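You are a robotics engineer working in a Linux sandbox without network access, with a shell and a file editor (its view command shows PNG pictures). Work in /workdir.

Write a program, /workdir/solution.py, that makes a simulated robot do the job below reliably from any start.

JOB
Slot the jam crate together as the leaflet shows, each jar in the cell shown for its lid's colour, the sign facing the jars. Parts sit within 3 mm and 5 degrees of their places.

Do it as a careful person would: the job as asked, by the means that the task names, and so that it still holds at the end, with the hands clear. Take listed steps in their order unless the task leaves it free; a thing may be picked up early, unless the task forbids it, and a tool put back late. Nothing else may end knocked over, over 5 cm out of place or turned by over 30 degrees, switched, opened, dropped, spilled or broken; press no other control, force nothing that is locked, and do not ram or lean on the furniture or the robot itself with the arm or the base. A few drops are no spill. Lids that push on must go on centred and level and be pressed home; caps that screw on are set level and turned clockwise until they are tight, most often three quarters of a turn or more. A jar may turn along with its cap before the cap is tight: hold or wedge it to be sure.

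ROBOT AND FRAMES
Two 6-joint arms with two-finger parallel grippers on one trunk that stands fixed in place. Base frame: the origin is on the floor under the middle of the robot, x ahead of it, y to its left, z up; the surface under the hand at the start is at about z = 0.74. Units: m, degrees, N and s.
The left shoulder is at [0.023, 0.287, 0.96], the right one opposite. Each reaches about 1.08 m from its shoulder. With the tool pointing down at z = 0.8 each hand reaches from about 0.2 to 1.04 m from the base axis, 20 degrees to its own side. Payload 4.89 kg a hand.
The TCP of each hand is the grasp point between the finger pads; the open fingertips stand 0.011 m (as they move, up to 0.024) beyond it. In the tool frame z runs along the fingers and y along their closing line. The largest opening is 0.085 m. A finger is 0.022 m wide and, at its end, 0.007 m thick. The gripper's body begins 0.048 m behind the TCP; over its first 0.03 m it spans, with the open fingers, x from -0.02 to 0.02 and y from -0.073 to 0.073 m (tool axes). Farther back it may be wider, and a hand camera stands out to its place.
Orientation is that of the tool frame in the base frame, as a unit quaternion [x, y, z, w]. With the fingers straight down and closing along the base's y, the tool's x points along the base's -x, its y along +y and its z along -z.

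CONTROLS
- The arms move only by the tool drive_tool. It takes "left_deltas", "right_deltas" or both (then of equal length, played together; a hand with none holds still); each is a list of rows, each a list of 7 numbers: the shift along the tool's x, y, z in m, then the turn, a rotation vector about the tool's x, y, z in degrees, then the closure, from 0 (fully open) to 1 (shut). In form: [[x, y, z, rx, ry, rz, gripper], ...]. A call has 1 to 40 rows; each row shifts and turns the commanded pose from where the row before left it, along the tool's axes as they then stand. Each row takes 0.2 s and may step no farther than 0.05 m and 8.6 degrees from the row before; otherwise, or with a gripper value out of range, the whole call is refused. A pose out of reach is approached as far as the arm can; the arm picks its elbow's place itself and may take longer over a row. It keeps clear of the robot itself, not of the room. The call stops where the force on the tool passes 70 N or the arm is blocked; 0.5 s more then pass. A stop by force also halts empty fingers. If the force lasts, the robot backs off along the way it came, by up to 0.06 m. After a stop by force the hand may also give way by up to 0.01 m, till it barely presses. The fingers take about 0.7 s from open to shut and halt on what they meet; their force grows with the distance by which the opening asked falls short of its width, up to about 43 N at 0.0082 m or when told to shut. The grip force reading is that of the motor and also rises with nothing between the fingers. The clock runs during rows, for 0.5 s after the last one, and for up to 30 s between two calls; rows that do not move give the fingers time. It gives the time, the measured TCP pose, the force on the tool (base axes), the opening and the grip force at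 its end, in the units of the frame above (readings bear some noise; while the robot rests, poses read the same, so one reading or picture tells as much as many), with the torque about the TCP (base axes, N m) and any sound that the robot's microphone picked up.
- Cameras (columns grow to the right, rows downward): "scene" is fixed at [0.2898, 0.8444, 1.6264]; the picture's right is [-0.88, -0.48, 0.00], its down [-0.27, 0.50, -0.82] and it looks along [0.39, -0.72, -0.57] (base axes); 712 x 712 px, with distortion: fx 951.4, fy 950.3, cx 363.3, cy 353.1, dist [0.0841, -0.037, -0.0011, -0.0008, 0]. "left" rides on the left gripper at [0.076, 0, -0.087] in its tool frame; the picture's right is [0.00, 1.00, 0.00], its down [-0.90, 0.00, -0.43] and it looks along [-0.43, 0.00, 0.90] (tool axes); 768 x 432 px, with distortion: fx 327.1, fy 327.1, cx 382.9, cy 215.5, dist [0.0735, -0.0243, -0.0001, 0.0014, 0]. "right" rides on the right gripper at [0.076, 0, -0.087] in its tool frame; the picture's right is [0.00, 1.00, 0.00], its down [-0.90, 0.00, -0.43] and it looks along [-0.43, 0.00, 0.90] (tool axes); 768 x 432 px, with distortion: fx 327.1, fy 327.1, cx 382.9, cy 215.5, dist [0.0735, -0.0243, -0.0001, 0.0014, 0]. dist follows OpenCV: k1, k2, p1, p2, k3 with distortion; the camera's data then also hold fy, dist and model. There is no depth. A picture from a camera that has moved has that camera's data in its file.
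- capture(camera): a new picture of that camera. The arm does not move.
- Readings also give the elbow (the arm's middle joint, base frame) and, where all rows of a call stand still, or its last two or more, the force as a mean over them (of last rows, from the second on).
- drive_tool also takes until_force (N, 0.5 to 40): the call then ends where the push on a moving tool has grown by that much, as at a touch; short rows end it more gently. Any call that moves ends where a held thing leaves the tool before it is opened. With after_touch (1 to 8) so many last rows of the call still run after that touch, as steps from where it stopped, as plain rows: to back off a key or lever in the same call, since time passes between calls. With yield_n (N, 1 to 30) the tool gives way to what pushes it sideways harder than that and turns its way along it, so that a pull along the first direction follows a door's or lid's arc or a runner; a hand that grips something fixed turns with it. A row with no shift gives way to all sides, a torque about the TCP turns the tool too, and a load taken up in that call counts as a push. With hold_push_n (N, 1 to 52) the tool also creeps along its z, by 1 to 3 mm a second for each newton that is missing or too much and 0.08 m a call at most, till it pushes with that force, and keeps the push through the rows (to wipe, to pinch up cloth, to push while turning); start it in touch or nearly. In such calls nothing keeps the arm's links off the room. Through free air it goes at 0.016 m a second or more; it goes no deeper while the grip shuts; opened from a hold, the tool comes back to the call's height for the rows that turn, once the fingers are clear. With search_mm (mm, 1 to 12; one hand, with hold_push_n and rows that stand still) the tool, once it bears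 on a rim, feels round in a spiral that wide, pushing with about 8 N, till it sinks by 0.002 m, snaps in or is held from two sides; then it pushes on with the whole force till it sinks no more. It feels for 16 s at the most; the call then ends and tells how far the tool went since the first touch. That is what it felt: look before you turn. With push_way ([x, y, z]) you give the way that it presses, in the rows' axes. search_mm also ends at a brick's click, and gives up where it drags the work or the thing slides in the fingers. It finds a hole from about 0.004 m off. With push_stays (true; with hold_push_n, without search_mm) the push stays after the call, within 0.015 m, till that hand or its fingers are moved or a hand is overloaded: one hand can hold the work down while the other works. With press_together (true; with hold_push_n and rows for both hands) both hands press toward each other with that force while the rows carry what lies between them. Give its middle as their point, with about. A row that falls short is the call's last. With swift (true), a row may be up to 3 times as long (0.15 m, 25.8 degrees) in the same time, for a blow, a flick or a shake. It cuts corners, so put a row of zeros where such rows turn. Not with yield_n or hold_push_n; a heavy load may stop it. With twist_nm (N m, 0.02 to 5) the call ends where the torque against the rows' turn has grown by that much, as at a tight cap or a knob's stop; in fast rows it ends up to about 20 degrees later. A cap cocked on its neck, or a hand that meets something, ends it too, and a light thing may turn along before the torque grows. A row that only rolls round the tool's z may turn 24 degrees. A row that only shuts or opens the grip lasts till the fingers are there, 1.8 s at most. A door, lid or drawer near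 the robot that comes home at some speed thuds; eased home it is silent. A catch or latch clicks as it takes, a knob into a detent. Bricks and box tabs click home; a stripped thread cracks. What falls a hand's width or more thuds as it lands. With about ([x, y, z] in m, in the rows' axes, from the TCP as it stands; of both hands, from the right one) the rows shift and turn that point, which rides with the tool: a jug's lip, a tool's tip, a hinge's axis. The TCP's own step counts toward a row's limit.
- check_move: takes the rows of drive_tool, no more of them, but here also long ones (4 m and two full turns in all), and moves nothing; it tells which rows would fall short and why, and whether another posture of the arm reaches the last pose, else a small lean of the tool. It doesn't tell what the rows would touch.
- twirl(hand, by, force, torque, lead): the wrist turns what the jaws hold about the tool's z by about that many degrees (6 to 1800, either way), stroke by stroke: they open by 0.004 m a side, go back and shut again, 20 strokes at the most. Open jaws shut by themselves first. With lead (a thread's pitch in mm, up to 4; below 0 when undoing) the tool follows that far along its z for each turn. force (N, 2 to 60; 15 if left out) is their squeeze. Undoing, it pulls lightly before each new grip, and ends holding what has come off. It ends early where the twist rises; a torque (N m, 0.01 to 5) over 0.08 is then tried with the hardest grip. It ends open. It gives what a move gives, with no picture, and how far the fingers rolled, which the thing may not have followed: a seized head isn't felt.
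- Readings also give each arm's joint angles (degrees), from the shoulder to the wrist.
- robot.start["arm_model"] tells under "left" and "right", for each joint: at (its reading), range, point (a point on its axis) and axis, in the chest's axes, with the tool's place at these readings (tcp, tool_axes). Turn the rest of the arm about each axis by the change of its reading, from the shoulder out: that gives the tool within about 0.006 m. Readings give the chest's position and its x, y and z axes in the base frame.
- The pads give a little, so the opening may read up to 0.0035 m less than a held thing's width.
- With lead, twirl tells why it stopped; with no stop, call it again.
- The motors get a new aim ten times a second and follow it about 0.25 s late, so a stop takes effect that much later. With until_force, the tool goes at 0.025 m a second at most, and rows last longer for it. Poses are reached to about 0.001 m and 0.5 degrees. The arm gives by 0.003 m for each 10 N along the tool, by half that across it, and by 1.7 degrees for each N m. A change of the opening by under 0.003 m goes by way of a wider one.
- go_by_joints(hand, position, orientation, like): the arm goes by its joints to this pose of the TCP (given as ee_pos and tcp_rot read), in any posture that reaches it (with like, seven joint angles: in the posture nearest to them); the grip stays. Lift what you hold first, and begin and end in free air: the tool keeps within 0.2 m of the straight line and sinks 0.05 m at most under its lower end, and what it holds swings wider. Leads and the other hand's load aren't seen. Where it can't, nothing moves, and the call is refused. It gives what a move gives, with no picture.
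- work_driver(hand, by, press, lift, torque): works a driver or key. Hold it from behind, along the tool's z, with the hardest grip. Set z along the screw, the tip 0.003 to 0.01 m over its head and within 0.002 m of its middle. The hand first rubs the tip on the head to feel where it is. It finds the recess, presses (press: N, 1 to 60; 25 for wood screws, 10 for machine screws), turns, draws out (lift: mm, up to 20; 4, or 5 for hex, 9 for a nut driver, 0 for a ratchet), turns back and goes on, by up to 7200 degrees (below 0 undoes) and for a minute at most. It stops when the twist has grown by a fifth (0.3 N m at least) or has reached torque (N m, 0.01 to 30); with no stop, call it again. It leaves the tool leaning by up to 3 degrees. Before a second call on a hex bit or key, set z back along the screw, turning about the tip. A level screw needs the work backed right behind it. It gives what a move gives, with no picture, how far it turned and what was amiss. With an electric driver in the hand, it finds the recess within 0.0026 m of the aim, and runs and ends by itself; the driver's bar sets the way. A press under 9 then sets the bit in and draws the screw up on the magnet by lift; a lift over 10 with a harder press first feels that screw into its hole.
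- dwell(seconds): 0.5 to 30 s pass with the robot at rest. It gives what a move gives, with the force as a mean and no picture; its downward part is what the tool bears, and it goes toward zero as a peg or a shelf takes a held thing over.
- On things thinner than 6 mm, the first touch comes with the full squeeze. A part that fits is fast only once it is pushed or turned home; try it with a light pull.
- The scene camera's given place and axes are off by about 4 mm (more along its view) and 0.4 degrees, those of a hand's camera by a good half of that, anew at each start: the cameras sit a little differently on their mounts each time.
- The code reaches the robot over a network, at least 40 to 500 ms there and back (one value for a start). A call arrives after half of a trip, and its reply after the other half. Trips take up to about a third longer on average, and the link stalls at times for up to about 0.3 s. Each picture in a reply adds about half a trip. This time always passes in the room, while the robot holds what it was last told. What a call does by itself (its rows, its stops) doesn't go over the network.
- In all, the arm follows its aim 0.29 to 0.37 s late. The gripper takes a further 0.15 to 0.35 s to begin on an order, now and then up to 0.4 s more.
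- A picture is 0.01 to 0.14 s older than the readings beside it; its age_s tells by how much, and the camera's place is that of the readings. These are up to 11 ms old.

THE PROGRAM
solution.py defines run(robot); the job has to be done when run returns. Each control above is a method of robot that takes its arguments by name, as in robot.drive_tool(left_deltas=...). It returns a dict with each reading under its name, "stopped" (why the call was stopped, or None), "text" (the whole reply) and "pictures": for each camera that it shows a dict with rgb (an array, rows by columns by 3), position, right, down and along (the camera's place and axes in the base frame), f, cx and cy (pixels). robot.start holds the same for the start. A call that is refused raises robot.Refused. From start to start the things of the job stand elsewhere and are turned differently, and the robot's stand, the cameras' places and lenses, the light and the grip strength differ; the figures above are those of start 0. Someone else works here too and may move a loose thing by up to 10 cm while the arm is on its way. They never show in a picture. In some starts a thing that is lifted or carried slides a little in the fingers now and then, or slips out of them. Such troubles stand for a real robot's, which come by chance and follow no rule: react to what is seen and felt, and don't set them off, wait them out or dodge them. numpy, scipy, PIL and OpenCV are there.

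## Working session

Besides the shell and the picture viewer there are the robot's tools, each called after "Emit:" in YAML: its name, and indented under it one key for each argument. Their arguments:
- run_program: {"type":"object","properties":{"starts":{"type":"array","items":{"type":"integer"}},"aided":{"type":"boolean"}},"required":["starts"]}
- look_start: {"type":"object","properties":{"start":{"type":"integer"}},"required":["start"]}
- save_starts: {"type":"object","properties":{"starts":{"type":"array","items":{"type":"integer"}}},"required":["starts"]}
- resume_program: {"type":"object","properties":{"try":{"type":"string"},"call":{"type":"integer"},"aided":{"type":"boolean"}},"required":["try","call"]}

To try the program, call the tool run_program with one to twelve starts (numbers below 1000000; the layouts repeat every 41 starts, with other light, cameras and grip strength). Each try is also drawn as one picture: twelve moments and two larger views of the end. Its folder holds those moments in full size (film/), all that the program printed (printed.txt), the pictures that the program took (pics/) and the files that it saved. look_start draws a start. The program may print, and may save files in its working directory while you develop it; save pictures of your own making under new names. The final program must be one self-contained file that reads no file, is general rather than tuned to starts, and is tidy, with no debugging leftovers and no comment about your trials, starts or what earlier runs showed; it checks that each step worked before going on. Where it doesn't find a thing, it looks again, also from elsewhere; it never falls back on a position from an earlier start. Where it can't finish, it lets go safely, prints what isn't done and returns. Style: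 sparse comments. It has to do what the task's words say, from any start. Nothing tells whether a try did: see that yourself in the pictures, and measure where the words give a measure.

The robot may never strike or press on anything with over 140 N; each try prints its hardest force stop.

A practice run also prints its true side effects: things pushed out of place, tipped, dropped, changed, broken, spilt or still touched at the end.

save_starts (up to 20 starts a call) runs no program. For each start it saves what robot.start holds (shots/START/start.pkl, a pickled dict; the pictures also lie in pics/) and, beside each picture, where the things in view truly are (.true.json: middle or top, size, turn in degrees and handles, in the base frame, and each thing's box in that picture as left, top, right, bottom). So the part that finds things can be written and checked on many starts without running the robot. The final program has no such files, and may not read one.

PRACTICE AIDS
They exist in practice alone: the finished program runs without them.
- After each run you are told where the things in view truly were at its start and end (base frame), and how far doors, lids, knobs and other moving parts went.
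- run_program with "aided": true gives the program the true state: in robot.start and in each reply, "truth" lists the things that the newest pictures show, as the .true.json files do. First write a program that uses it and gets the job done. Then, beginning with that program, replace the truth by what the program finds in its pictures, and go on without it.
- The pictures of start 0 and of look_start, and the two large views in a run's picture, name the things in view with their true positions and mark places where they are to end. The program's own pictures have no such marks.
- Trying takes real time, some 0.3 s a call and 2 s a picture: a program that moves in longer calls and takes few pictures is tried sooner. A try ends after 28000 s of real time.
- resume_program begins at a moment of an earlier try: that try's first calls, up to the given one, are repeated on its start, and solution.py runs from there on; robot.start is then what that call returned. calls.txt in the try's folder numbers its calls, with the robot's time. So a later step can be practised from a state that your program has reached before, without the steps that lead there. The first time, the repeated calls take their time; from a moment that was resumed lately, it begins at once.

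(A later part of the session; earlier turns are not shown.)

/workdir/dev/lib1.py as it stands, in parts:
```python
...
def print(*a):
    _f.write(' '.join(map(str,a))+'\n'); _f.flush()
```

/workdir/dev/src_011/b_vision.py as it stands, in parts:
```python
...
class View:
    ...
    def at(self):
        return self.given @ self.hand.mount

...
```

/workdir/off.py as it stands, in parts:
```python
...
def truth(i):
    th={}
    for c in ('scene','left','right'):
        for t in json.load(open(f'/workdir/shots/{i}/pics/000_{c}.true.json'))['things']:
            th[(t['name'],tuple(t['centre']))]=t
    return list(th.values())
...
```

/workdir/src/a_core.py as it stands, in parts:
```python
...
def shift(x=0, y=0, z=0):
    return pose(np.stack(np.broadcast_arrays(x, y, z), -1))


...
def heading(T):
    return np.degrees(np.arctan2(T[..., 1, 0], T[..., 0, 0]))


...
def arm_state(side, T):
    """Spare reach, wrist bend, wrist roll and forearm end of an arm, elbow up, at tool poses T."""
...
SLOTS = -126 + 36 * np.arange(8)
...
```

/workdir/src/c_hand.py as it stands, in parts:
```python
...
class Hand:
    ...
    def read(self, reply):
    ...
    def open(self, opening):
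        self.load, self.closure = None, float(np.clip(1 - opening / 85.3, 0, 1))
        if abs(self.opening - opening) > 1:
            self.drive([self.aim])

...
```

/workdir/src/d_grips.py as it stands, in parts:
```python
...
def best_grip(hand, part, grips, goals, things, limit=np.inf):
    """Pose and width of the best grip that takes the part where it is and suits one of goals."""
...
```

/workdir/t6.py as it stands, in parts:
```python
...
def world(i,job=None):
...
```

```bash
cd /workdir; cat src/b_vision.py src/b_wsearch.py
```

```text
# ---------------------------------------------------------------- vision

class View:
    """One picture of a hand camera."""

    def __init__(self, picture, hand):
        self.rgb, self.hand = np.ascontiguousarray(picture["rgb"]), hand
        u, _, v = np.linalg.svd(np.array([picture[k] for k in ("right", "down", "along")], float).T)
        self.given = pose(1000 * np.array(picture["position"]), u @ v)
        self.focal = np.array([picture["f"], picture.get("fy", picture["f"])])
        self.centre = np.array([picture["cx"], picture["cy"]])
        self.lens = picture.get("dist", [0] * 5)
        balls = gripper(hand.opening)[:-7]
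        self.fingers = apply(hand.at, balls[:, :3]), balls[:, 3] + 1.5
        self.slopes = slopes(self.rgb)

    @property
    def at(self):
        return self.given @ self.hand.mount

    def project(self, points):
        local = apply(inverse(self.at), points)
        depth = np.maximum(local[..., 2], 1)
        x, y = np.clip(local[..., 0] / depth, -1.5, 1.5), np.clip(local[..., 1] / depth, -1, 1)
        k1, k2, p1, p2, k3 = self.lens
        r2 = x * x + y * y
        bulge = 1 + r2 * (k1 + r2 * (k2 + r2 * k3))
        bent = (x * bulge + 2 * p1 * x * y + p2 * (r2 + 2 * x * x), y * bulge + p1 * (r2 + 2 * y * y) + 2 * p2 * x * y)
        return np.stack(bent, -1) * self.focal + self.centre

    def rays(self, pixels):
        matrix = np.array([[self.focal[0], 0, self.centre[0]], [0, self.focal[1], self.centre[1]], [0, 0, 1]])
        flat = cv2.undistortPoints(np.reshape(pixels, (-1, 1, 2)).astype(float), matrix, np.array(self.lens, float))
        return unit(np.c_[flat[:, 0], np.ones(len(flat))] @ self.at[:3, :3].T)

    def on_level(self, pixels, z):
        rays, eye = self.rays(pixels), self.at[:3, 3]
        return eye + rays * (z - eye[2]) / np.minimum(rays[:, 2:], -1e-3)

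    def sees(self, points, things=()):
        pixels, eye = self.project(points), self.at[:3, 3]
        seen = ((pixels > 3) & (pixels < np.array(self.rgb.shape[1::-1]) - 4)).all(-1)
        seen[seen] = ~shadowed(eye, points[seen], *self.fingers)
        for thing in things:
            if thing is not self.hand:
                seen[seen] = ~thing.hides(eye, points[seen])
        return seen

    def colours(self, points):
        u, v = np.moveaxis(np.rint(self.project(points)).astype(int).clip(0, np.array(self.rgb.shape[1::-1]) - 1), -1, 0)
        return self.rgb[v, u].astype(float)


def shadowed(eye, points, centres, radii):
    along = unit(points - eye) @ (centres - eye).T
    before = (along > 0) & (along < np.linalg.norm(points - eye, axis=-1)[:, None] + radii / 2)
    return ((((centres - eye) ** 2).sum(1) - along ** 2 < radii ** 2) & before).any(-1)


def sample(image, pixels, how=cv2.INTER_LINEAR):
    return cv2.remap(image, pixels.astype(np.float32), None, how, borderMode=cv2.BORDER_REPLICATE)


def slopes(rgb):
    """Colour gradients along columns and rows, evened out for brightness."""
    smooth = cv2.GaussianBlur(rgb.astype(np.float32), (0, 0), 0.8)
    light = cv2.GaussianBlur(smooth.mean(2), (0, 0), 12)[..., None]
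    return [cv2.Sobel(smooth, -1, dx, 1 - dx, ksize=3) * 20 / (light + 30) for dx in (1, 0)]


def edge_strength(gx, gy, nx, ny):
    """Size of the gradient along (nx, ny), and how much it looks like an edge across it."""
    across, along = ((gx * nx + gy * ny) ** 2).sum(-1), ((gx * ny - gy * nx) ** 2).sum(-1)
    return np.sqrt(across), across / (across + 40) * (across / (across + along + 1e-6)) ** 2


def edge_probes(thing, view, things):
    """Visible edge points of a thing: in its own frame, in the picture, and their normals there."""
    points, tangents = thing.edges(apply(inverse(thing.at), view.at[None, :3, 3])[0])
    seen = view.sees(apply(thing.at, points), [thing, *things])
    points, tangents = points[seen], tangents[seen]
    pixels = view.project(apply(thing.at, points))
    step = view.project(apply(thing.at, points + tangents)) - pixels
    keep = np.linalg.norm(step, axis=1) > 0.25
    return points[keep], pixels[keep], unit(step[keep, ::-1] * [1, -1])


def edge_peaks(view, pixels, normals, reach):
    """Offsets and weights of the best picture edges on each normal."""
    steps = np.arange(-reach - 0.5, reach + 0.6, 0.5)
    where = pixels[:, None] + steps[:, None] * normals[:, None]
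    gx, gy = (sample(g, where, cv2.INTER_CUBIC) for g in view.slopes)
    size, weight = edge_strength(gx, gy, normals[:, None, :1], normals[:, None, 1:])
    before, here, after = size[:, :-2], size[:, 1:-1], size[:, 2:]
    weight = weight[:, 1:-1] * ((here > before) & (here >= after))
    offset = steps[1:-1] + 0.25 * np.clip((after - before) / np.maximum(2 * here - before - after, 1e-6), -1, 1)
    best = np.argsort(-weight, axis=1)[:, :2 + int(reach) // 3]
    return np.take_along_axis(offset, best, 1), np.take_along_axis(weight, best, 1)


def consensus(J, offsets, weights, reach, prior):
    """The step, each part within about -1..1, that lays the most model edges on picture edges."""
    random, rows = np.random.default_rng(0), np.arange(len(J))
    steps = np.arange(-reach, reach + 0.1, 0.5)
    trials = np.vstack([np.zeros(J.shape[1]), random.uniform(-1, 1, (1500, J.shape[1]))])
    spread = 1 / np.maximum(np.sqrt((J ** 2).mean(0)), 2)
    widths = [*np.geomspace(max(reach / 8, 1), 1, 3), 0.7]
    for width in widths:
        pull = weights[:, None] * np.exp(-0.5 * ((steps[:, None] - offsets[:, None]) / width) ** 2)
        gain, aim = pull.max(2), np.take_along_axis(offsets, pull.argmax(2), 1)

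        def index(trials):
            return rows, np.clip(np.rint((trials @ J.T + reach) * 2).astype(int), 0, len(steps) - 1)

        def best(trials, count):
            score = gain[index(trials)].sum(1) - prior * (trials ** 2).sum(1)
            return trials[np.argsort(-score)[:count]]

        trials = best(trials, 60)
        for _ in range(4):
            w = gain[index(trials)] / width ** 2
            normal = (w[:, None] * J.T) @ J + 2 * prior * np.eye(J.shape[1])
            trials = np.linalg.solve(normal, ((w * aim[index(trials)]) @ J)[..., None])[..., 0].clip(-1.2, 1.2)
        trials = best(trials, 40)
        if width == widths[-1]:
            return trials[0]
        trials = np.vstack([trials] + [trials + random.normal(size=trials.shape) * spread * width * k
                                       for k in (1, 1, 1, 1, 2, 2, 2, 2, 3, 3)])


def align(thing, views, span, things=(), pivot=EYE4):
    """Moves thing.at onto its edges by up to span (shifts and turns at pivot); gives the match, 0..1."""
    things = [t for t in things if t is not thing]
    free = np.nonzero(span)[0]

    def moved(step):
        return thing.at @ pivot @ nudge(step) @ inverse(pivot)

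    for scale in (1, 0.3, 0.12):
        size = np.array(span, float) * scale
        probes = [(view, *edge_probes(thing, view, things)) for view in views]
        probes = [p for p in probes if len(p[1])]
        if sum(len(p[1]) for p in probes) < 12:
            return 0.0
        J = np.vstack([np.stack([((view.project(apply(moved(np.eye(6)[k] * 0.1), points)) - pixels)
                                  * normals).sum(1) * 10 * size[k] for k in free], 1)
                       for view, points, pixels, normals in probes])
        reach = int(np.clip(np.percentile(np.linalg.norm(J, axis=1), 90) + 2, 3, 45))
        offsets, weights = map(np.vstack, zip(*(edge_peaks(v, px, n, reach) for v, _, px, n in probes)))
        step = np.zeros(6)
        step[free] = consensus(J, offsets, weights, reach, 1.5 * scale ** 2) * size[free]
        thing.at = moved(step)
    return match(thing, views, things)


def match(thing, views, things=()):
    total = count = 0
    for view in views:
        _, pixels, normals = edge_probes(thing, view, [t for t in things if t is not thing])
        if len(pixels):
            offsets, weights = edge_peaks(view, pixels, normals, 3)
            total += (weights * np.exp(-0.5 * offsets ** 2)).max(1).sum()
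            count += len(pixels)
    return total / (count + 8)


def slide(panel, views, reach, things=()):
    """Moves a panel along its length to where its ends and notches show, if that is clearly elsewhere."""
    steps = np.arange(-reach, reach + 0.1, 0.5)
    scores = np.zeros(len(steps))
    for view in views:
        points, tangents = panel.edges(apply(inverse(panel.at), view.at[None, :3, 3])[0])
        keep = (abs(tangents[:, 0]) < 0.5) & ~panel.hides(view.at[:3, 3], apply(panel.at, points))
        if keep.any():
            places, ahead = (apply(panel.at @ shift(steps), p[keep]) for p in (points, points + tangents))
            pixels = view.project(places)
            nx, ny = np.moveaxis(unit((view.project(ahead) - pixels)[..., None, ::-1] * [1, -1]), -1, 0)
            weight = edge_strength(*(sample(g, pixels) for g in view.slopes), nx, ny)[1]
            seen = view.sees(places.reshape(-1, 3), [t for t in things if t is not panel])
            scores += ((weight - 0.35) * seen.reshape(weight.shape)).sum(1)
    if scores.max() > max(scores[abs(steps) < 1.1].max() + 1.5, 3):
        panel.at = panel.at @ shift(steps[scores.argmax()])


def scan(thing, view, z, area, yaws, count, cell=3.0):
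    """Likely poses of a level thing whose origin is at height z, anywhere in area (x0, x1, y0, y1)."""
    thing.at = shift(0, 0, z)
    points, tangents = thing.edges(1e4 * UP)
    level = (abs(tangents[:, 2]) < 0.1) & ~thing.hides(1e4 * UP, apply(thing.at, points))
    level &= points[:, 2] > -1
    pick = np.nonzero(level)[0][::max(1, level.sum() // 130)]
    points, bearings = points[pick], np.degrees(np.arctan2(tangents[pick, 1], tangents[pick, 0]))
    pad = int(np.hypot(points[:, 0], points[:, 1]).max() / cell) + 2
    xs, ys = (np.arange(a - pad * cell, b + pad * cell, cell) for a, b in (area[:2], area[2:]))
    heights, maps = np.round(points[:, 2]), {}
    for height in set(heights):
        plane = np.stack(np.broadcast_arrays(xs[None], ys[:, None], z + height), -1)
        gx, gy = slopes(sample(cv2.GaussianBlur(view.rgb, (0, 0), 0.8), view.project(plane)))
        seen = view.sees(plane.reshape(-1, 3)).reshape(plane.shape[:2])
        for k, a in enumerate(np.radians(np.arange(0, 180, 15))):
            response = edge_strength(gx / 3, gy / 3, -np.sin(a), np.cos(a))[1].astype(np.float32)
            maps[height, k] = np.where(seen, cv2.dilate(response, np.ones((2, 2))), 0.2).astype(np.float32)
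    rows, cols = len(ys) - 2 * pad, len(xs) - 2 * pad
    scores = np.zeros((len(yaws), rows, cols), np.float32)
    for score, yaw in zip(scores, yaws):
        cells = np.rint(apply(turn(z=yaw), points)[:, :2] / cell).astype(int) + pad
        for (i, j), height, k in zip(cells, heights, np.rint((bearings + yaw) / 15).astype(int) % 12):
            score += maps[height, k][j:j + rows, i:i + cols]
    peaks = np.argwhere(scores == ndimage.maximum_filter(scores, (5, 7, 7)))
    peaks = peaks[np.argsort(-scores[tuple(peaks.T)])[:count]]
    return [shift(xs[i + pad], ys[j + pad], z) @ turn(z=yaws[k]) for k, j, i in peaks]


def best_fit(thing, poses, views, span, things=()):
    """Aligns from each of the poses and keeps the best."""
    results = []
    for thing.at in poses:
        results.append((align(thing, views, span, things), thing.at))
    quality, thing.at = max(results, key=lambda r: r[0])
    return quality


def calibrate(hand, base, views):
    """Finds how the camera sits on its mount from several views of the base."""
    mount, first = np.zeros(6), base.at
    for span in ((6, 6, 0, 0, 0, 2), None):
        sightings, start = [], base.at
        for view in views:
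            if span:
                base.at = first
                align(base, [view], span)
            points, pixels, normals = edge_probes(base, view, [])
            if len(points):
                offsets, weights = edge_peaks(view, pixels, normals, 2)
                good = (weights[:, 0] > 0.6) & (abs(points[:, 0]) < 110) & (abs(points[:, 1] - 10) < 92)
                sightings.append((view, points[good], (pixels + offsets[:, :1] * normals)[good], normals[good]))

        def misses(x):
            hand.mount, base.at = nudge(x[:6]), start @ nudge([x[6], x[7], 0, 0, 0, x[8]])
            return np.concatenate([((v.project(apply(base.at, p)) - seen) * n).sum(1) for v, p, seen, n in sightings]
                                  + [x[:3] / 8, x[3:6]])

        fit = least_squares(misses, np.r_[mount, 0, 0, 0], loss="cauchy", f_scale=0.3)
        mount = fit.x[:6]
        errors = misses(fit.x)
    return len(errors) > 300 and np.median(abs(errors)) < 0.5


HUES = {"red": 2, "orange": 30, "yellow": 54, "green": 120, "blue": 216, "purple": 280}


def hsv(colours):
    return cv2.cvtColor(np.float32(colours).reshape(-1, 1, 3) / 255, cv2.COLOR_RGB2HSV).reshape(np.shape(colours))


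def tinted(colours, name):
    """How well colours fit a lid colour, 0..1."""
    hue, saturation, value = np.moveaxis(hsv(colours), -1, 0)
    width, least = {"red": (12, 0.4), "orange": (9, 0.55), "yellow": (11, 0.5)}.get(name, (24, 0.25))
    off = abs((hue - HUES[name] + 180) % 360 - 180) / width
    return np.clip(2.5 - 2 * off, 0, 1) * np.clip((saturation - least) / 0.1 + 0.5, 0, 1) * (value > 0.15)


def lid_tint(jar, views, things=()):
    """How well the lid of a jar at jar.at shows the jar's colour."""
    a, k = grid(np.radians(np.arange(0, 360, 30)), range(3))
    radius, z = np.array([(8, 0), (17, 0), (22, -5)])[k].T
    points = apply(jar.at, np.c_[radius * np.cos(a), radius * np.sin(a), z])
    fits = [tinted(v.colours(points), jar.colour)[v.sees(points, [jar, *things])] for v in views]
    return np.concatenate(fits).sum() / (sum(map(len, fits)) + 1)


# ---------------------------------------------------------------- finding a part in any pose

class Clues:
    """The edges in a view, by direction, that none of the known things accounts for."""

    def __init__(self, view, things):
        self.view = view
        known = np.zeros((12, *view.rgb.shape[:2]), np.uint8)
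        for thing in things:
            _, pixels, normals = edge_probes(thing, view, things)
            for k in (5, 6, 7):
                known[((self.direction(normals) + k) % 12, *np.rint(pixels.T[::-1]).astype(int))] = 1
        hidden = np.ones(known.shape[1:], np.uint8)
        hidden[2:-2, 2:-2] = 0
        for centre, radius in zip(*view.fingers):
            size = radius * view.focal[0] / np.linalg.norm(centre - view.at[:3, 3])
            cv2.circle(hidden, tuple(map(int, view.project(centre[None])[0])), int(size) + 3, 1, -1)
        self.maps = np.zeros(known.shape, np.float32)
        for k, a in enumerate(np.radians(np.arange(0, 180, 15))):
            edges = cv2.dilate(edge_strength(*view.slopes, -np.sin(a), np.cos(a))[1], np.ones((3, 3)))
            fresh = (cv2.dilate(known[k], np.ones((7, 7))) | hidden) == 0
            self.maps[k] = fresh * (edges - 0.12 - 0.6 * cv2.GaussianBlur(edges, (0, 0), 12))

    @staticmethod
    def direction(steps):
        return np.rint(np.arctan2(steps[..., 1], steps[..., 0]) * 12 / np.pi).astype(int) % 12

    def support(self, points, tangents):
        pixels = self.view.project(points)
        u, v = np.moveaxis(np.rint(pixels).astype(int).clip(0, np.array(self.maps.shape[:0:-1]) - 1), -1, 0)
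        return self.maps[self.direction(self.view.project(points + tangents) - pixels), v, u].mean(-1)

    def segments(self):
        rgb = self.view.rgb.astype(float)
        layers = rgb.mean(2), (128 + 1.5 * (rgb[..., 1] - rgb[..., 0])).clip(0, 255)
        found = [cv2.createLineSegmentDetector().detect(layer.astype(np.uint8))[0] for layer in layers]
        ends = np.concatenate([np.zeros((0, 1, 4))] + [f for f in found if f is not None]).reshape(-1, 2, 2)
        return ends[np.linalg.norm(ends[:, 0] - ends[:, 1], axis=1) > 22]


def lines_in_space(clues, place, count):
    """Middles and directions of straight edges near place that all the views agree on."""
    height, slope = grid(np.arange(TABLE + 2, TABLE + 150, 2.5), np.arange(-0.6, 0.61, 0.08))
    shares, found, kept = np.linspace(-0.45, 0.45, 8)[:, None], [], []
    for clue in clues:
        eye = clue.view.at[:3, 3]
        for ends in clue.segments():
            level = clue.view.on_level(ends, TABLE + 30)
            length, run = np.linalg.norm(level[1] - level[0]), (level[1] - level[0])[None]
            if (np.linalg.norm(level.mean(0)[:2] - place[:2]) > 230 or length > 260
                    or clue.support(level.mean(0) + shares * run, unit(run)) < 0.15):
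                continue
            z = height[:, None] + slope[:, None] * [-length / 2, length / 2]
            a, b = np.moveaxis(eye + (level - eye) * ((z - eye[2]) / (TABLE + 30 - eye[2]))[..., None], 1, 0)
            middle, run = (a + b)[:, None] / 2, (b - a)[:, None]
            score = sum(c.support(middle + shares * run, unit(run)) for c in clues) - 0.3 * abs(slope)
            k = np.argmax(score - 9 * (z.min(1) < TABLE - 2))
            found.append((score[k] * np.sqrt(min(length, 100)), middle[k, 0], unit(run[k, 0])))
    for _, middle, way in sorted(found, key=lambda f: -f[0]):
        if all(abs(way @ w) < 0.998 or np.linalg.norm(np.cross(middle - m, w)) > 2.5 for m, w in kept):
            kept.append((middle, way))
    return kept[:count]


def panel_guesses(panel, views, things, place):
    """Likely poses of a panel, each with its top or bottom edge on a line in space."""
    clues = [Clues(view, things) for view in views]
    points, tangents = panel.along_lines(13.0)
    outline = (points[:, 1] > 2.9) & (abs(tangents[:, 1]) < 0.1)
    points, tangents = points[outline] * [1, 0, 1], tangents[outline]
    roll, along, edge = grid(np.arange(0, 360, 300 / panel.depth), np.arange(15 - panel.half, panel.half - 14, 4), (0, panel.body))
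    laid, guesses = turn(x=roll) @ shift(along, 0, edge), []
    for middle, way in lines_in_space(clues, place, 24):
        level = unit(np.cross(UP, way))
        T = pose(middle, np.c_[way, level, np.cross(way, level)]) @ laid
        T = T[apply(T, points[::3])[..., 2].min(1) > TABLE - 5]
        if len(T):
            score = sum(c.support(apply(T, points), tangents @ T[:, :3, :3].swapaxes(1, 2)) for c in clues)
            guesses.append((score.max(), T[score.argmax()]))
    return [T for _, T in sorted(guesses, key=lambda g: -g[0])[:8]]


def jar_guesses(jar, views, place):
    """Likely poses of a jar, standing, leaning or lying, from where its colour shows in all the views."""
    steps = np.arange(-200, 201, 7)
    cells = np.stack(np.meshgrid(place[0] + steps, place[1] + steps, TABLE + np.arange(7, 170, 7), indexing="ij"), -1)
    fits = np.sort([tinted(v.colours(cells), jar.colour) for v in views], axis=0)[1:].prod(0)
    fits = ndimage.gaussian_filter(fits, 2)
    if fits.max() < 0.1:
        return []
    centre = cells[np.unravel_index(fits.argmax(), fits.shape)]
    leans = [(0, 0)] + [(35, yaw) for yaw in range(0, 360, 45)] + [(90, yaw) for yaw in range(0, 360, 24)]
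    return [shift(*centre) @ turn(z=yaw) @ turn(y=lean) @ shift(z=up) for lean, yaw in leans for up in (10, 34)]


def locate(part, views, things, place):
    """Finds a part anywhere near place, however it lies; tells whether it did."""
    if part.kind == "jar":
        guesses, span = jar_guesses(part, views, place), (12, 12, 12, 15, 15, 0)
    else:
        guesses, span = panel_guesses(part, views, things, place), (6, 5, 5, 400 / part.depth, 3, 3)
    pivot, before, fits = shift(z=-part.depth / 2), part.at, []

    def fit(guess):
        part.at = guess
        quality = align(part, views, span, things, pivot)
        if part.kind == "jar":
            quality *= lid_tint(part, views, things)
        overlap = -clearance(apply(part.at, part.skin), 0, things)
        fits.append((quality - 0.04 * max(overlap - 1.5, 0) ** 2, part.at))

    for guess in guesses + ([] if before is None else [before]):
        fit(guess)
    for _, guess in sorted(fits, key=lambda f: -f[0])[:2]:
        fit(guess)
    quality, part.at = max(fits + [(0, before)], key=lambda f: f[0])
    part.lost = quality < (0.3 if part.kind == "jar" else 0.4)
    if part.lost:
        part.at = before
    elif part.kind == "sign":
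        face_sign(part, views, [part, *things])
    return not part.lost


def face_sign(sign, views, things):
    """Turns the model of the sign round if the dark band shows on its back."""
    x, z = grid(np.arange(-60, 61, 6), (-17, -45))
    darkness = []
    for y in (-3.2, 3.2):
        band, wood = (apply(sign.at, np.c_[x, 0 * x + y, z - drop]) for drop in (0, 45))
        ratios = [(v.colours(band).sum(1) / (v.colours(wood).sum(1) + 1))[v.sees(band, things) & v.sees(wood, things)]
                  for v in views if unit(apply(inverse(sign.at), v.at[None, :3, 3])[0])[1] * y > 0.6]
        darkness.append((np.concatenate([[], *ratios]) < 0.6) - 0.5)
    if darkness[1].sum() > darkness[0].sum():
        sign.at = sign.at @ turn(z=180)
```

```bash
cd /workdir; awk '$1>=150 && $1<=185' runs/012_start3/log.txt | cut -c1-230; ls runs/012_start3 | grep -v pkl; cat sv.py; cat off.py
```

```text
 151  389.9      drive left 9 {'until_force': 6} [968.1 350.3 875.1] F [0.6, 0.4, -0.7] w 0.0367 
 153  393.4  place left hand rack <[   0. -126.  138.] [0. 0. 0.]>
 155  398.4      sight rack [v51] q0.77 [0.1 0.4 0. ] [0. 0. 0.] @ [850.7 350.  748. ] tilt 0.0
 155  398.4      check_hold sign [v51] q0.22 [-0.6 -1.4 -1.7] [ 0.   0.8 -0.1] @ [723.4 350.6 933.6] tilt 0.8
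 155  398.4      check_hold sign [v51] q0.20 [ -2.8   1.4 -25.6] [-0.  -0.1 -0.1] @ [726.2 353.  909.7] tilt 0.1
 156  401.6      drive left 6 {'until_force': 5} [717.9 349.9 899. ] F [-0.4, 0.1, -1.0] w 0.006 
 157  401.6      sight rack [v52] q0.80 [-0.  -0.1  0. ] [ 0.  0. -0.] @ [850.6 350.  748. ] tilt 0.0
 157  401.6      check_hold sign [v52] q0.23 [-0.4 -1.5 -1.6] [-0.   0.1 -0.1] @ [724.8 349.8 908.7] tilt 0.1
 157  401.6      check_hold sign [v52] q0.22 [ -5.1   0.2 -16.3] [-0.   5.4  0.6] @ [726.4 353.6 893.8] tilt 5.4
 159  408.6      drive left 18 {'until_force': 5} [716.3 350.6 874.8] F [1.1, 0.2, 0.3] w 0.006 stopped in row 18 (left hand): the force on the tool changed by as muc
 159  408.6  release left hand rack <[724.6 350.1 886. ] [ -0.   -0.  -90.1]>
 162  412.3      sight rack [v53] q0.59 [-0.   0.1  0. ] [0. 0. 0.] @ [850.7 350.  748. ] tilt 0.0
 162  412.3      confirm sign [v53] q0.61 [-0.5 -3.  -0. ] [ 5.1  0.  -0. ] @ [721.6 350.7 886. ] tilt 5.1
 162  412.3  grasp left hand sign <[  0.   0. -11.] [180.   0.   0.]> 6.00
 165  417.1      sight rack [v54] q0.72 [ 0.3 -0.2  0. ] [0. 0. 0.] @ [850.5 349.7 748. ] tilt 0.0
 165  417.1      confirm sign [v54] q0.54 [-0.  -0.1  0. ] [-0.  0. -0.] @ [721.4 350.3 886. ] tilt 5.1
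 167  422.2      drive left 9 {'until_force': 6} [722.1 350.9 875.1] F [0.0, 0.1, 0.8] w 0.0201 
 169  426.3  place left hand rack <[   0. -126.  138.] [0. 0. 0.]>
 171  428.7      sight rack [v55] q0.23 [ 0. -7.  0.] [ 0.   0.  -0.3] @ [843.5 349.6 748. ] tilt 0.0
 171  428.7      sight rack [v55] q0.34 [-4.7 23.3  0. ] [ 0.   0.  -0.3] @ [873.8 354.4 748. ] tilt 0.0
 171  428.7   SETBACK the rack is not where it was
 171  428.7  refind rack
 177  446.6   SETBACK the rack was not found
 177  446.6  refind rack
 183  464.4  place left hand rack <[   0. -126.  138.] [0. 0. 0.]>
 185  472.0      sight rack [v62] q0.18 [ 1.3 -0.7  0. ] [ 0.   0.  -1.8] @ [753.4 243.  748. ] tilt 0.0
 185  472.0      sight rack [v62] q0.27 [-0.  15.9  0. ] [0.  0.  7.3] @ [756.  226.6 748. ] tilt 0.0
 185  472.0   SETBACK the rack is not where it was
 185  472.0  refind rack
calls.txt
film
film.png
log.txt
pics
printed.txt
solution.py
from off import *
run=sys.argv[1]; ims=[]; sc=float(os.environ.get('SC',1))
for n in sys.argv[2:]:
    raw=n.endswith('r'); v=lv(run,int(n.rstrip('r'))); T=[] if raw else things_of(v)
    im=draw(v,T,scale=sc); cv2.putText(im,n,(5,20),0,.7,(255,255,0),2); ims.append(im)
sheet(ims,2 if sc<=1 else 1)
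import sys,pickle,time,json,glob,os
for _p in sorted(glob.glob('/workdir/src/[a-y]_*.py')): exec(compile(open(_p).read(),_p,'exec'))
np.set_printoptions(precision=2,suppress=True,linewidth=170)
CAM=pose((76,0,-87),np.array([[0,1,0],[-np.cos(np.radians(25.5)),0,-np.sin(np.radians(25.5))],[-np.sin(np.radians(25.5)),0,np.cos(np.radians(25.5))]]).T)
class H:
    def __init__(s,opening=85): s.mount=np.eye(4); s.opening=opening; s.at=np.eye(4)
def mkview(p,h=None,opening=85):
    h=h or H(); h.opening=opening
    u,_,v=np.linalg.svd(np.array([p[k] for k in('right','down','along')],float).T)
    h.at=pose(1000*np.array(p['position']),u@v)@inverse(CAM)
    return View(p,h)
def load(run,n,h=None,opening=85):
    r=pickle.load(open(f'/workdir/runs/{run}/{n}.pkl','rb')); v=mkview(list(r['pictures'].values())[0],h,opening); v.truth=r.get('truth'); return v
def truth(i):
    th={}
    for c in ('scene','left','right'):
        for t in json.load(open(f'/workdir/shots/{i}/pics/000_{c}.true.json'))['things']:
            th[(t['name'],tuple(t['centre']))]=t
    return list(th.values())
def shot(i,side):
    s=pickle.load(open(f'/workdir/shots/{i}/start.pkl','rb')); return mkview(s['pictures'][side])
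def draw(view,things,others=(),scale=1,crop=None,col=(255,0,255),balls=False):
    im=cv2.resize(view.rgb,None,fx=scale,fy=scale,interpolation=cv2.INTER_CUBIC)
    for t in things:
        _,px,n=edge_probes(t,view,[o for o in list(things)+list(others) if o is not t])
        for p in (px+.5)*scale-.5: cv2.circle(im,(int(p[0]*16),int(p[1]*16)),14,col,-1,cv2.LINE_AA,4)
    if balls:
        for c,r in zip(*view.fingers):
            d=np.linalg.norm(c-view.at[:3,3]); p=view.project(c[None])[0]*scale
            cv2.circle(im,(int(p[0]),int(p[1])),int(r/d*327*scale),(0,255,255),1)
    if crop is not None:
        c,w,h=crop; p=view.project(np.array(c,float)[None])[0]*scale
        im=cv2.getRectSubPix(im,(w,h),(float(np.clip(round(p[0]),0,im.shape[1]-1))+.5,float(np.clip(round(p[1]),0,im.shape[0]-1))+.5))
    return im
def sheet(ims,cols,name='a'):
    ims=list(ims)
    while len(ims)%cols: ims.append(ims[0]*0)
    cv2.imwrite('/workdir/view/'+name+'.png',np.vstack([np.hstack(ims[j:j+cols]) for j in range(0,len(ims),cols)])[...,::-1])
def tb(t): return shift(*np.array(t['centre'])*1000)@turn(z=t['yaw'])
def named(T,n): return [t for t in T if t['name']==n]
KINDS=['cross']*4+['long']*3+['sign']
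def full_rack(at):
    r=make_rack(); r.at=at; ps=[Panel(str(i),k) for i,k in enumerate(KINDS)]
    for p,y in zip(ps,SLOTS): p.at=at@shift(0,y,p.depth)
    return r,ps
def rdir(run): return sorted(glob.glob(f'/workdir/runs/{run}*'))[-1]
def lv(run,n,h=None):
    d=pickle.load(open(f'{rdir(run)}/v{n}.pkl','rb')); v=View.__new__(View); v.__dict__.update(d)
    v.rgb=cv2.imdecode(d['png'],1); v.slopes=slopes(v.rgb)
    if h is None: h=H(); h.mount=d['mount']
    v.hand=h; return v
def things_of(v,lost=False):
    out=[]
    for n,k,at,l in v.world:
        if at is None or (l and not lost): continue
        t={'base':make_base,'rack':make_rack,'board':lambda:slab("board",-130,130,-90,90,8)}.get(n,lambda:Jar(n.split()[0]) if k=='jar' else Panel(n,k))()
        t.at=at; t.lost=False; out.append(t)
    return out
```

```bash
cd /workdir; python sv.py 012_start3 51 52 53 54 55 56r; sed -n 160,175p runs/012_start3/calls.txt | cut -c1-400
```

```text
160 410.2 s drive_tool
161 412.3 s drive_tool
162 412.6 s capture
163 415.1 s drive_tool
164 417.1 s drive_tool
165 417.5 s capture
166 419.4 s go_by_joints
167 422.2 s drive_tool
168 424.2 s drive_tool
169 426.3 s drive_tool
170 428.7 s drive_tool
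171 429.1 s capture
172 434.7 s drive_tool
173 435.1 s capture
174 440.1 s drive_tool
175 440.5 s capture
```

View /workdir/view/a.png

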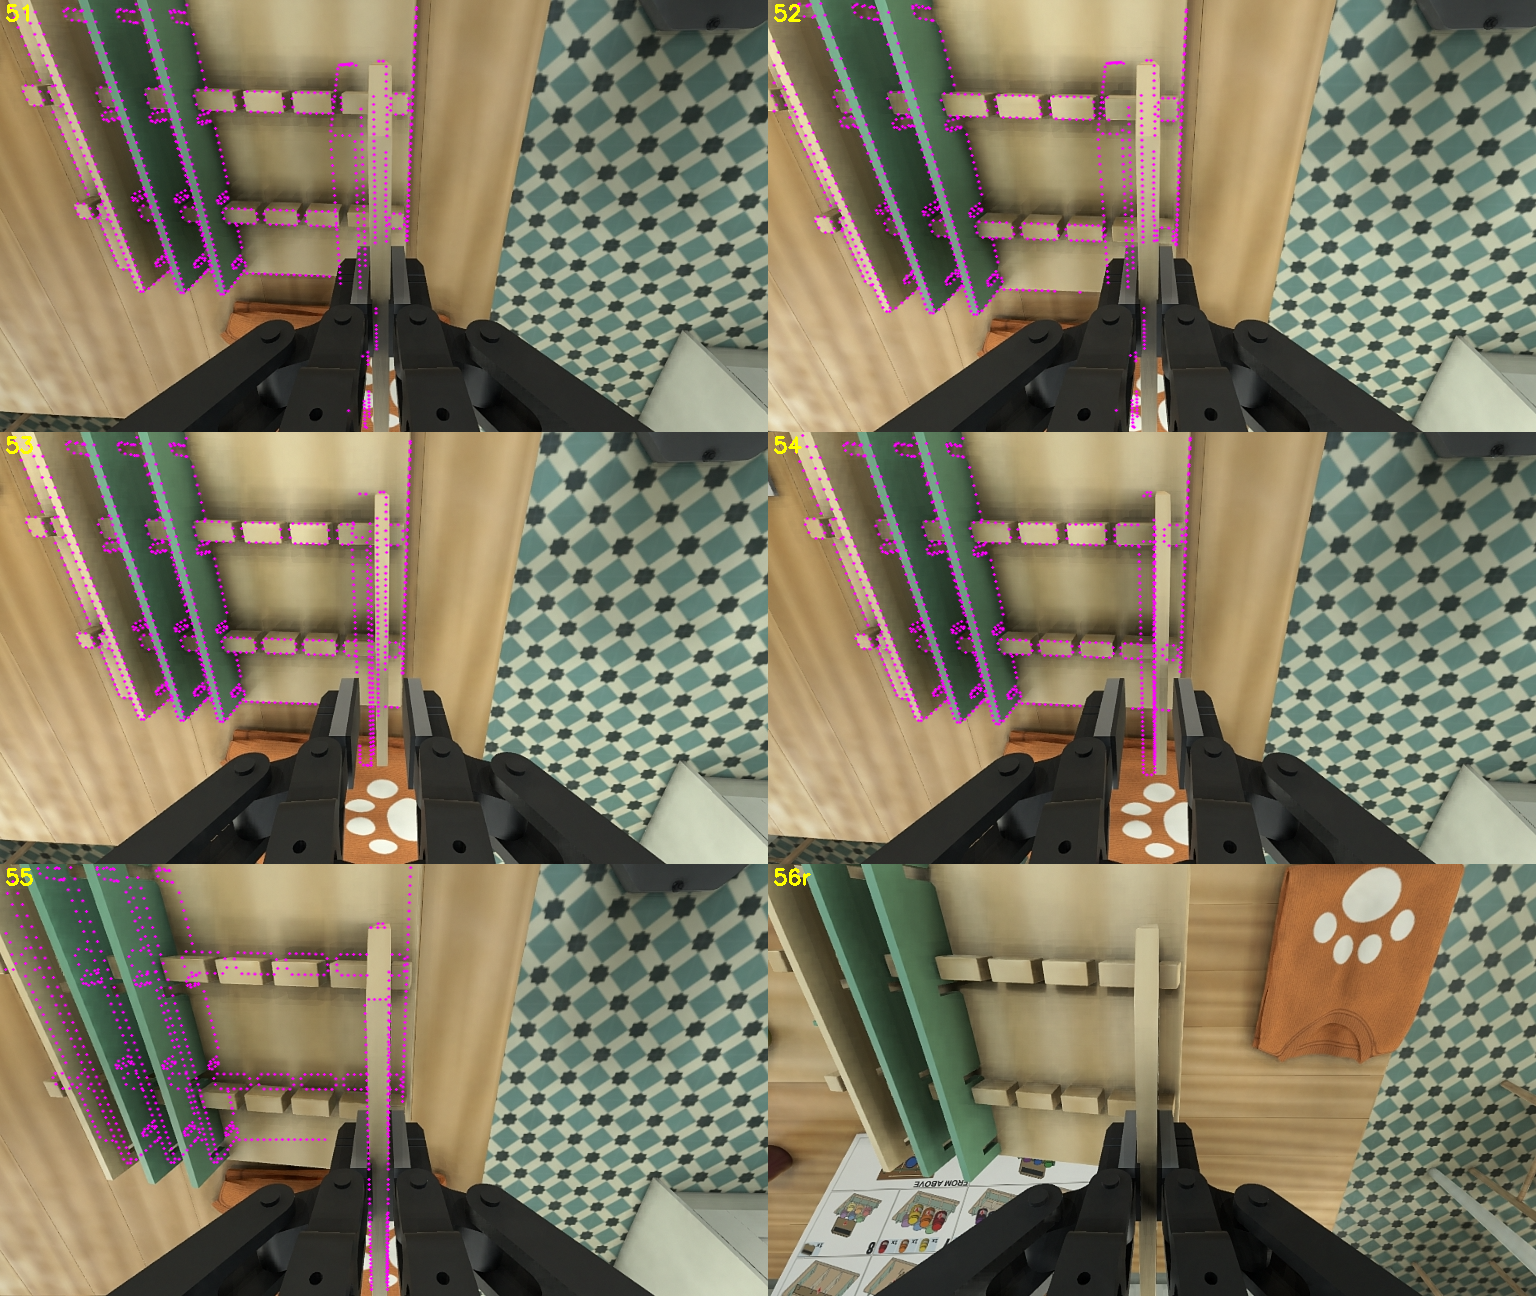

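```bash
cd /workdir; grep -n "cannot be gripped" runs/012_start9/log.txt | head -2; n=$(grep -n "cannot be gripped" runs/012_start9/log.txt | head -1 | cut -d: -f1); sed -n "$((n-25)),$((n+2))p" runs/012_start9/log.txt | cut -c1-220; cat t6.py | head -40; cat t11.py
```

```text
210: 356  885.6  SETBACK the long divider could not be put in place: the long divider cannot be gripped
 284  672.9       truth 0.83 long divider [0.93,0.25,0.77] 90 -89.00
 284  672.9  search long divider
 296  708.6      sight rack [v96,v97,v98,v99,v100] q0.64 [-0.   0.1  0. ] [ 0.  0. -0.] @ [849.9 299.9 748. ] tilt 0.0
 296  708.6      locate long divider [v96,v97,v98,v99,v100] True q0.77 [933.1 254.7 768.9] tilt 90.0 pitch 0.0 head 91
 296  708.6       truth 0.70 long divider [0.93,0.25,0.77] 90 -89.00
 296  708.6  search long divider
 308  744.2      sight rack [v101,v102,v103,v104,v105] q0.62 [-0.1  0.   0. ] [0. 0. 0.] @ [850.  299.9 748. ] tilt 0.0
 308  744.2      locate long divider [v101,v102,v103,v104,v105] True q0.76 [933.2 254.8 768.6] tilt 90.2 pitch 0.0 head 91
 308  744.2       truth 0.88 long divider [0.93,0.25,0.77] 90 -89.00
 308  744.2  search long divider
 320  779.8      sight rack [v106,v107,v108,v109,v110] q0.63 [-0. -0.  0.] [ 0.  0. -0.] @ [849.9 299.9 748. ] tilt 0.0
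 320  779.8      locate long divider [v106,v107,v108,v109,v110] True q0.77 [933.1 254.7 768.8] tilt 90.0 pitch 0.0 head 91
 320  779.8       truth 0.77 long divider [0.93,0.25,0.77] 90 -89.00
 320  779.8  search long divider
 332  815.2      sight rack [v111,v112,v113,v114,v115] q0.63 [-0.  0.  0.] [0. 0. 0.] @ [849.9 300.  748. ] tilt 0.0
 332  815.2      locate long divider [v111,v112,v113,v114,v115] True q0.78 [933.1 254.8 768.8] tilt 90.5 pitch 0.0 head 91
 332  815.2       truth 0.83 long divider [0.93,0.25,0.77] 90 -89.00
 332  815.2  search long divider
 344  850.4      sight rack [v116,v117,v118,v119,v120] q0.63 [ 0.  -0.1  0. ] [0. 0. 0.] @ [849.9 300.  748. ] tilt 0.0
 344  850.4      locate long divider [v116,v117,v118,v119,v120] True q0.78 [933.  254.8 768.8] tilt 90.2 pitch 0.0 head 91
 344  850.4       truth 0.81 long divider [0.93,0.25,0.77] 90 -89.00
 344  850.4  search long divider
 356  885.6      sight rack [v121,v122,v123,v124,v125] q0.63 [-0.   0.1  0. ] [ 0.  0. -0.] @ [850. 300. 748.] tilt 0.0
 356  885.6      locate long divider [v121,v122,v123,v124,v125] True q0.77 [933.1 254.8 769. ] tilt 89.3 pitch 0.0 head 91
 356  885.6       truth 0.82 long divider [0.93,0.25,0.77] 90 -89.00
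 356  885.6  SETBACK the long divider could not be put in place: the long divider cannot be gripped
 357  904.1 END cpu 190 pics 126
from off import *
COL=dict(str='red',apr='orange',lem='yellow',goo='green',bil='blue',dam='purple')
class Rb:
    Refused=KeyError
def world(i,job=None):
    r=Rb(); r.start=pickle.load(open(f'/workdir/shots/{i}/start.pkl','rb')); J=Job(r); T=truth(i)
    J.base.at=tb(named(T,'jam crate base')[0])@shift(0,-11.5,6); s=tb(named(T,'crate sign')[0]); J.rack.at=s@shift(0,-126,-69)
    for p,y in zip(J.panels,SLOTS): p.at=J.rack.at@shift(0,y,p.depth)
    b=named(T,'taster jar board'); J.board.at=tb(b[0])@shift(z=4) if b else shift(J.rack.at[0,3]+5,J.rack.at[1,3]-590,748)@turn(z=-90)
    for t in T:
        if t['name'].endswith('jar'):
            j=[j for j in J.jars if j.colour==COL[t['name'][:3]]][0]; j.at=shift(*np.array(t['centre'])*1000+[0,0,38]); j.lost=False
    return J,r
def d(G): 
    if G[1] is None: return 'NONE'
    return '%.0f'%G[0]
if __name__=='__main__':
  for i in range(41):
    t=time.time(); J,r=world(i); ch,js=J.better_stand(); st=ch@J.base.at
    L,R=J.hands; sg=J.panels[7]; hs=J.hands
    near = 1 if np.dot(J.base.at[:2, 0], L.home[:2, 3] - [400, 0] - J.base.at[:2, 3]) > 0 else -1
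    out=[d(best_grip(L,J.panels[0],J.grips['cross'],J.base.at@cross_seat(99*near),J.things(J.panels[0],*hs),55))]
    J.base.at=st
    for j in js: j.lost=True
    out.append(d(best_grip(L,J.panels[1],J.grips['cross'],st@cross_seat(-99*near),J.things(*J.panels[:2],*hs),55)))
    for p,u in zip(J.panels[:4],(-99,-33,33,99)): p.at=st@cross_seat(u)[0]
    G=best_grip(L,sg,J.grips['sign'],J.rack.at@shift(0,SLOTS[0],138)[None],J.things(sg,*hs),115); out.append('S'+d(G)); sg.at=J.rack.at@shift(0,SLOTS[0],138)
    for p,v in zip([J.panels[k] for k in(6,4,5)],(0,-66,66)):
        out.append(d(best_grip(L,p,J.grips['long'],st@long_seat(v),J.things(p,*hs),55))); p.at=st@long_seat(v)[0]
    by={j.colour:j for j in J.jars}
    for row in(0,1):
        for c in(2,1,0):
            j=by[PLAN[row][c]]
            if not j.lost: out.append('j'+d(best_grip(R,j,J.grips['jar'],st@cell_seat(row,c),J.things(j,*hs),55)))
            j.at=st@cell_seat(row,c)[0]; j.lost=False
    out.append('S'+d(best_grip(L,sg,J.grips['sign'],st@SIGN_SEAT,J.things(sg,*hs),55)))
    print(i,ch[:2,3],len(js),*out,'%.1fs'%(time.time()-t),r.start['chest position'][2],r.start['left_ee_pos'][2],r.start['right_ee_pos'][2])
exec(open('/workdir/t6.py').read().split("if __name__")[0])
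import off
m0=meeting; got={}
def mm(a,b,grip):
    got['g']=grip; got['at']=m0(a,b,grip); return got['at']
off.meeting=mm
class Stop(Exception): pass
def stop(*a): raise Stop
for idx,kind in ((0,'cross'),(4,'long'),(7,'sign')):
  for yaw in (0,50,90,140,200,290):
    for flip in (90,-90):
      J,r=world(4); p=J.panels[idx]; J.holder[p]=None; J.base.at=shift(-90,0,0)@J.base.at
      if kind!='cross':
        for q,u in zip(J.panels[:4],(-99,-33,33,99)): q.at=J.base.at@cross_seat(u)[0]; J.holder[q]=J.base
      p.at=shift(740,520 if yaw<100 else 0,743 if yaw<100 else 795)@turn(z=yaw)@turn(x=flip)@shift(z=p.depth/2)
      t=time.time(); g,w=best_grip(J.left,p,J.grips[kind],None,J.things(p,*J.hands))
      if g is None: print(kind,yaw,flip,'no grip'); continue
      L=J.left; L.load=p; L.hold=inverse(g); L.width=w; L.at=L.aim=p.at@g
      J.retire=stop
      try: J.hand_over(L,J.base,{'cross':cross_seat(99),'long':long_seat(0),'sign':SIGN_SEAT}[kind])
      except Stop: at=got['at']; print(kind,yaw,flip,'edge',g[:3,3].round(),w,'taker',got['g'][:3,3].round(),got['g'][:3,2],'zL',(at@g)[:3,2],'zR',(at@got['g'])[:3,2],'%.1fs'%(time.time()-t))
      except Setback as e: print(kind,yaw,flip,e)
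```

```bash
cd /workdir; python sv.py 012_start9 96r 97r 99r 100r; cat > t12.py <<'E'
exec(open('/workdir/t6.py').read().split("if __name__")[0])
for i in range(41):
    J,r=world(i); sg=J.panels[7]; g=J.grips['sign']; out=[]
    for p in J.panels[:4]: p.lost=True
    for dx in (0,-5,-10,-15,-20,-25,-30):
        sg.at=shift(dx)@J.rack.at@shift(0,SLOTS[7],138)
        G=best_grip(J.left,sg,g,None,[J.rack],55)
        if G[0] is not None:
            T=sg.at@G[0]; out.append('%d:%.0f'%(dx,arm_state('left',shift(z=25)@T)[0]))
    b=[t for t in truth(i) if 'table' in t['name'] or 'counter' in t['name']]
    print(i,J.rack.at[:2,3].round(),heading(J.rack.at).round(),*out)
E
python t12.py
```

```text
0 [800. 200.] -90.0 0:23 -5:28 -10:22 -15:27 -20:32 -25:37 -30:41
1 [801. 392.] -87.0 0:39 -5:44 -10:48 -15:53 -20:58 -25:63 -30:68
2 [800. 400.] -90.0 0:40 -5:45 -10:49 -15:54 -20:59 -25:64 -30:69
3 [850. 350.] -90.0 -15:9 -20:10 -25:12 -30:17
4 [800. 250.] -90.0 0:24 -5:28 -10:33 -15:38 -20:43 -25:48 -30:53
5 [800. 300.] -90.0 0:32 -5:37 -10:41 -15:46 -20:51 -25:56 -30:61
6 [800. 250.] -90.0 0:24 -5:28 -10:33 -15:38 -20:43 -25:48 -30:53
7 [800. 350.] -90.0 0:37 -5:42 -10:47 -15:52 -20:57 -25:62 -30:66
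8 [850. 300.] -90.0 -15:10 -20:12 -25:12 -30:12
9 [850. 300.] -90.0 -15:10 -20:12 -25:12 -30:12
10 [792. 296.] -99.0 0:38 -5:43 -10:48 -15:52 -20:57 -25:62 -30:67
11 [800. 250.] -90.0 0:24 -5:28 -10:33 -15:38 -20:43 -25:48 -30:53
12 [800. 200.] -90.0 0:23 -5:28 -10:22 -15:27 -20:32 -25:37 -30:41
13 [851. 230.] -90.0 -10:6 -15:8 -20:12 -25:11 -30:8
14 [850. 400.] -90.0 -20:10 -25:15 -30:20
15 [800. 250.] -90.0 0:24 -5:28 -10:33 -15:38 -20:43 -25:48 -30:53
16 [800. 400.] -90.0 0:40 -5:45 -10:49 -15:54 -20:59 -25:64 -30:69
17 [800. 250.] -90.0 0:24 -5:28 -10:33 -15:38 -20:43 -25:48 -30:53
18 [799. 192.] -93.0 0:10 -5:15 -10:19 -15:24 -20:29 -25:34 -30:38
19 [800. 350.] -90.0 0:37 -5:42 -10:47 -15:52 -20:57 -25:62 -30:66
20 [800. 304.] -89.0 0:32 -5:37 -10:42 -15:47 -20:52 -25:57 -30:62
21 [850. 250.] -90.0 -10:7 -15:10 -20:9 -25:14 -30:12
22 [800. 300.] -90.0 0:32 -5:37 -10:41 -15:46 -20:51 -25:56 -30:61
23 [800. 400.] -90.0 0:40 -5:45 -10:49 -15:54 -20:59 -25:64 -30:69
24 [792. 290.] -95.0 0:36 -5:41 -10:46 -15:51 -20:56 -25:61 -30:65
25 [800. 300.] -90.0 0:32 -5:37 -10:41 -15:46 -20:51 -25:56 -30:61
26 [850. 350.] -90.0 -15:9 -20:10 -25:12 -30:17
27 [800. 300.] -90.0 0:32 -5:37 -10:41 -15:46 -20:51 -25:56 -30:61
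28 [801. 300.] -88.0 0:31 -5:36 -10:41 -15:46 -20:51 -25:56 -30:60
29 [799. 372.] -93.0 0:39 -5:44 -10:49 -15:54 -20:59 -25:64 -30:69
30 [800. 400.] -90.0 0:40 -5:45 -10:49 -15:54 -20:59 -25:64 -30:69
31 [800. 300.] -90.0 0:32 -5:37 -10:41 -15:46 -20:51 -25:56 -30:61
32 [800. 350.] -90.0 0:37 -5:42 -10:47 -15:52 -20:57 -25:62 -30:66
33 [800. 400.] -90.0 0:40 -5:45 -10:49 -15:54 -20:59 -25:64 -30:69
34 [800. 400.] -90.0 0:40 -5:45 -10:49 -15:54 -20:59 -25:64 -30:69
35 [851. 388.] -88.0 -15:9 -20:9 -25:14 -30:19
36 [850. 300.] -90.0 -15:10 -20:12 -25:12 -30:12
37 [800. 200.] -90.0 0:23 -5:28 -10:22 -15:27 -20:32 -25:37 -30:41
38 [800. 300.] -90.0 0:32 -5:37 -10:41 -15:46 -20:51 -25:56 -30:61
39 [850. 200.] -90.0 -10:6 -15:6 -20:11 -25:8 -30:13
40 [850. 350.] -90.0 -15:9 -20:10 -25:12 -30:17
```

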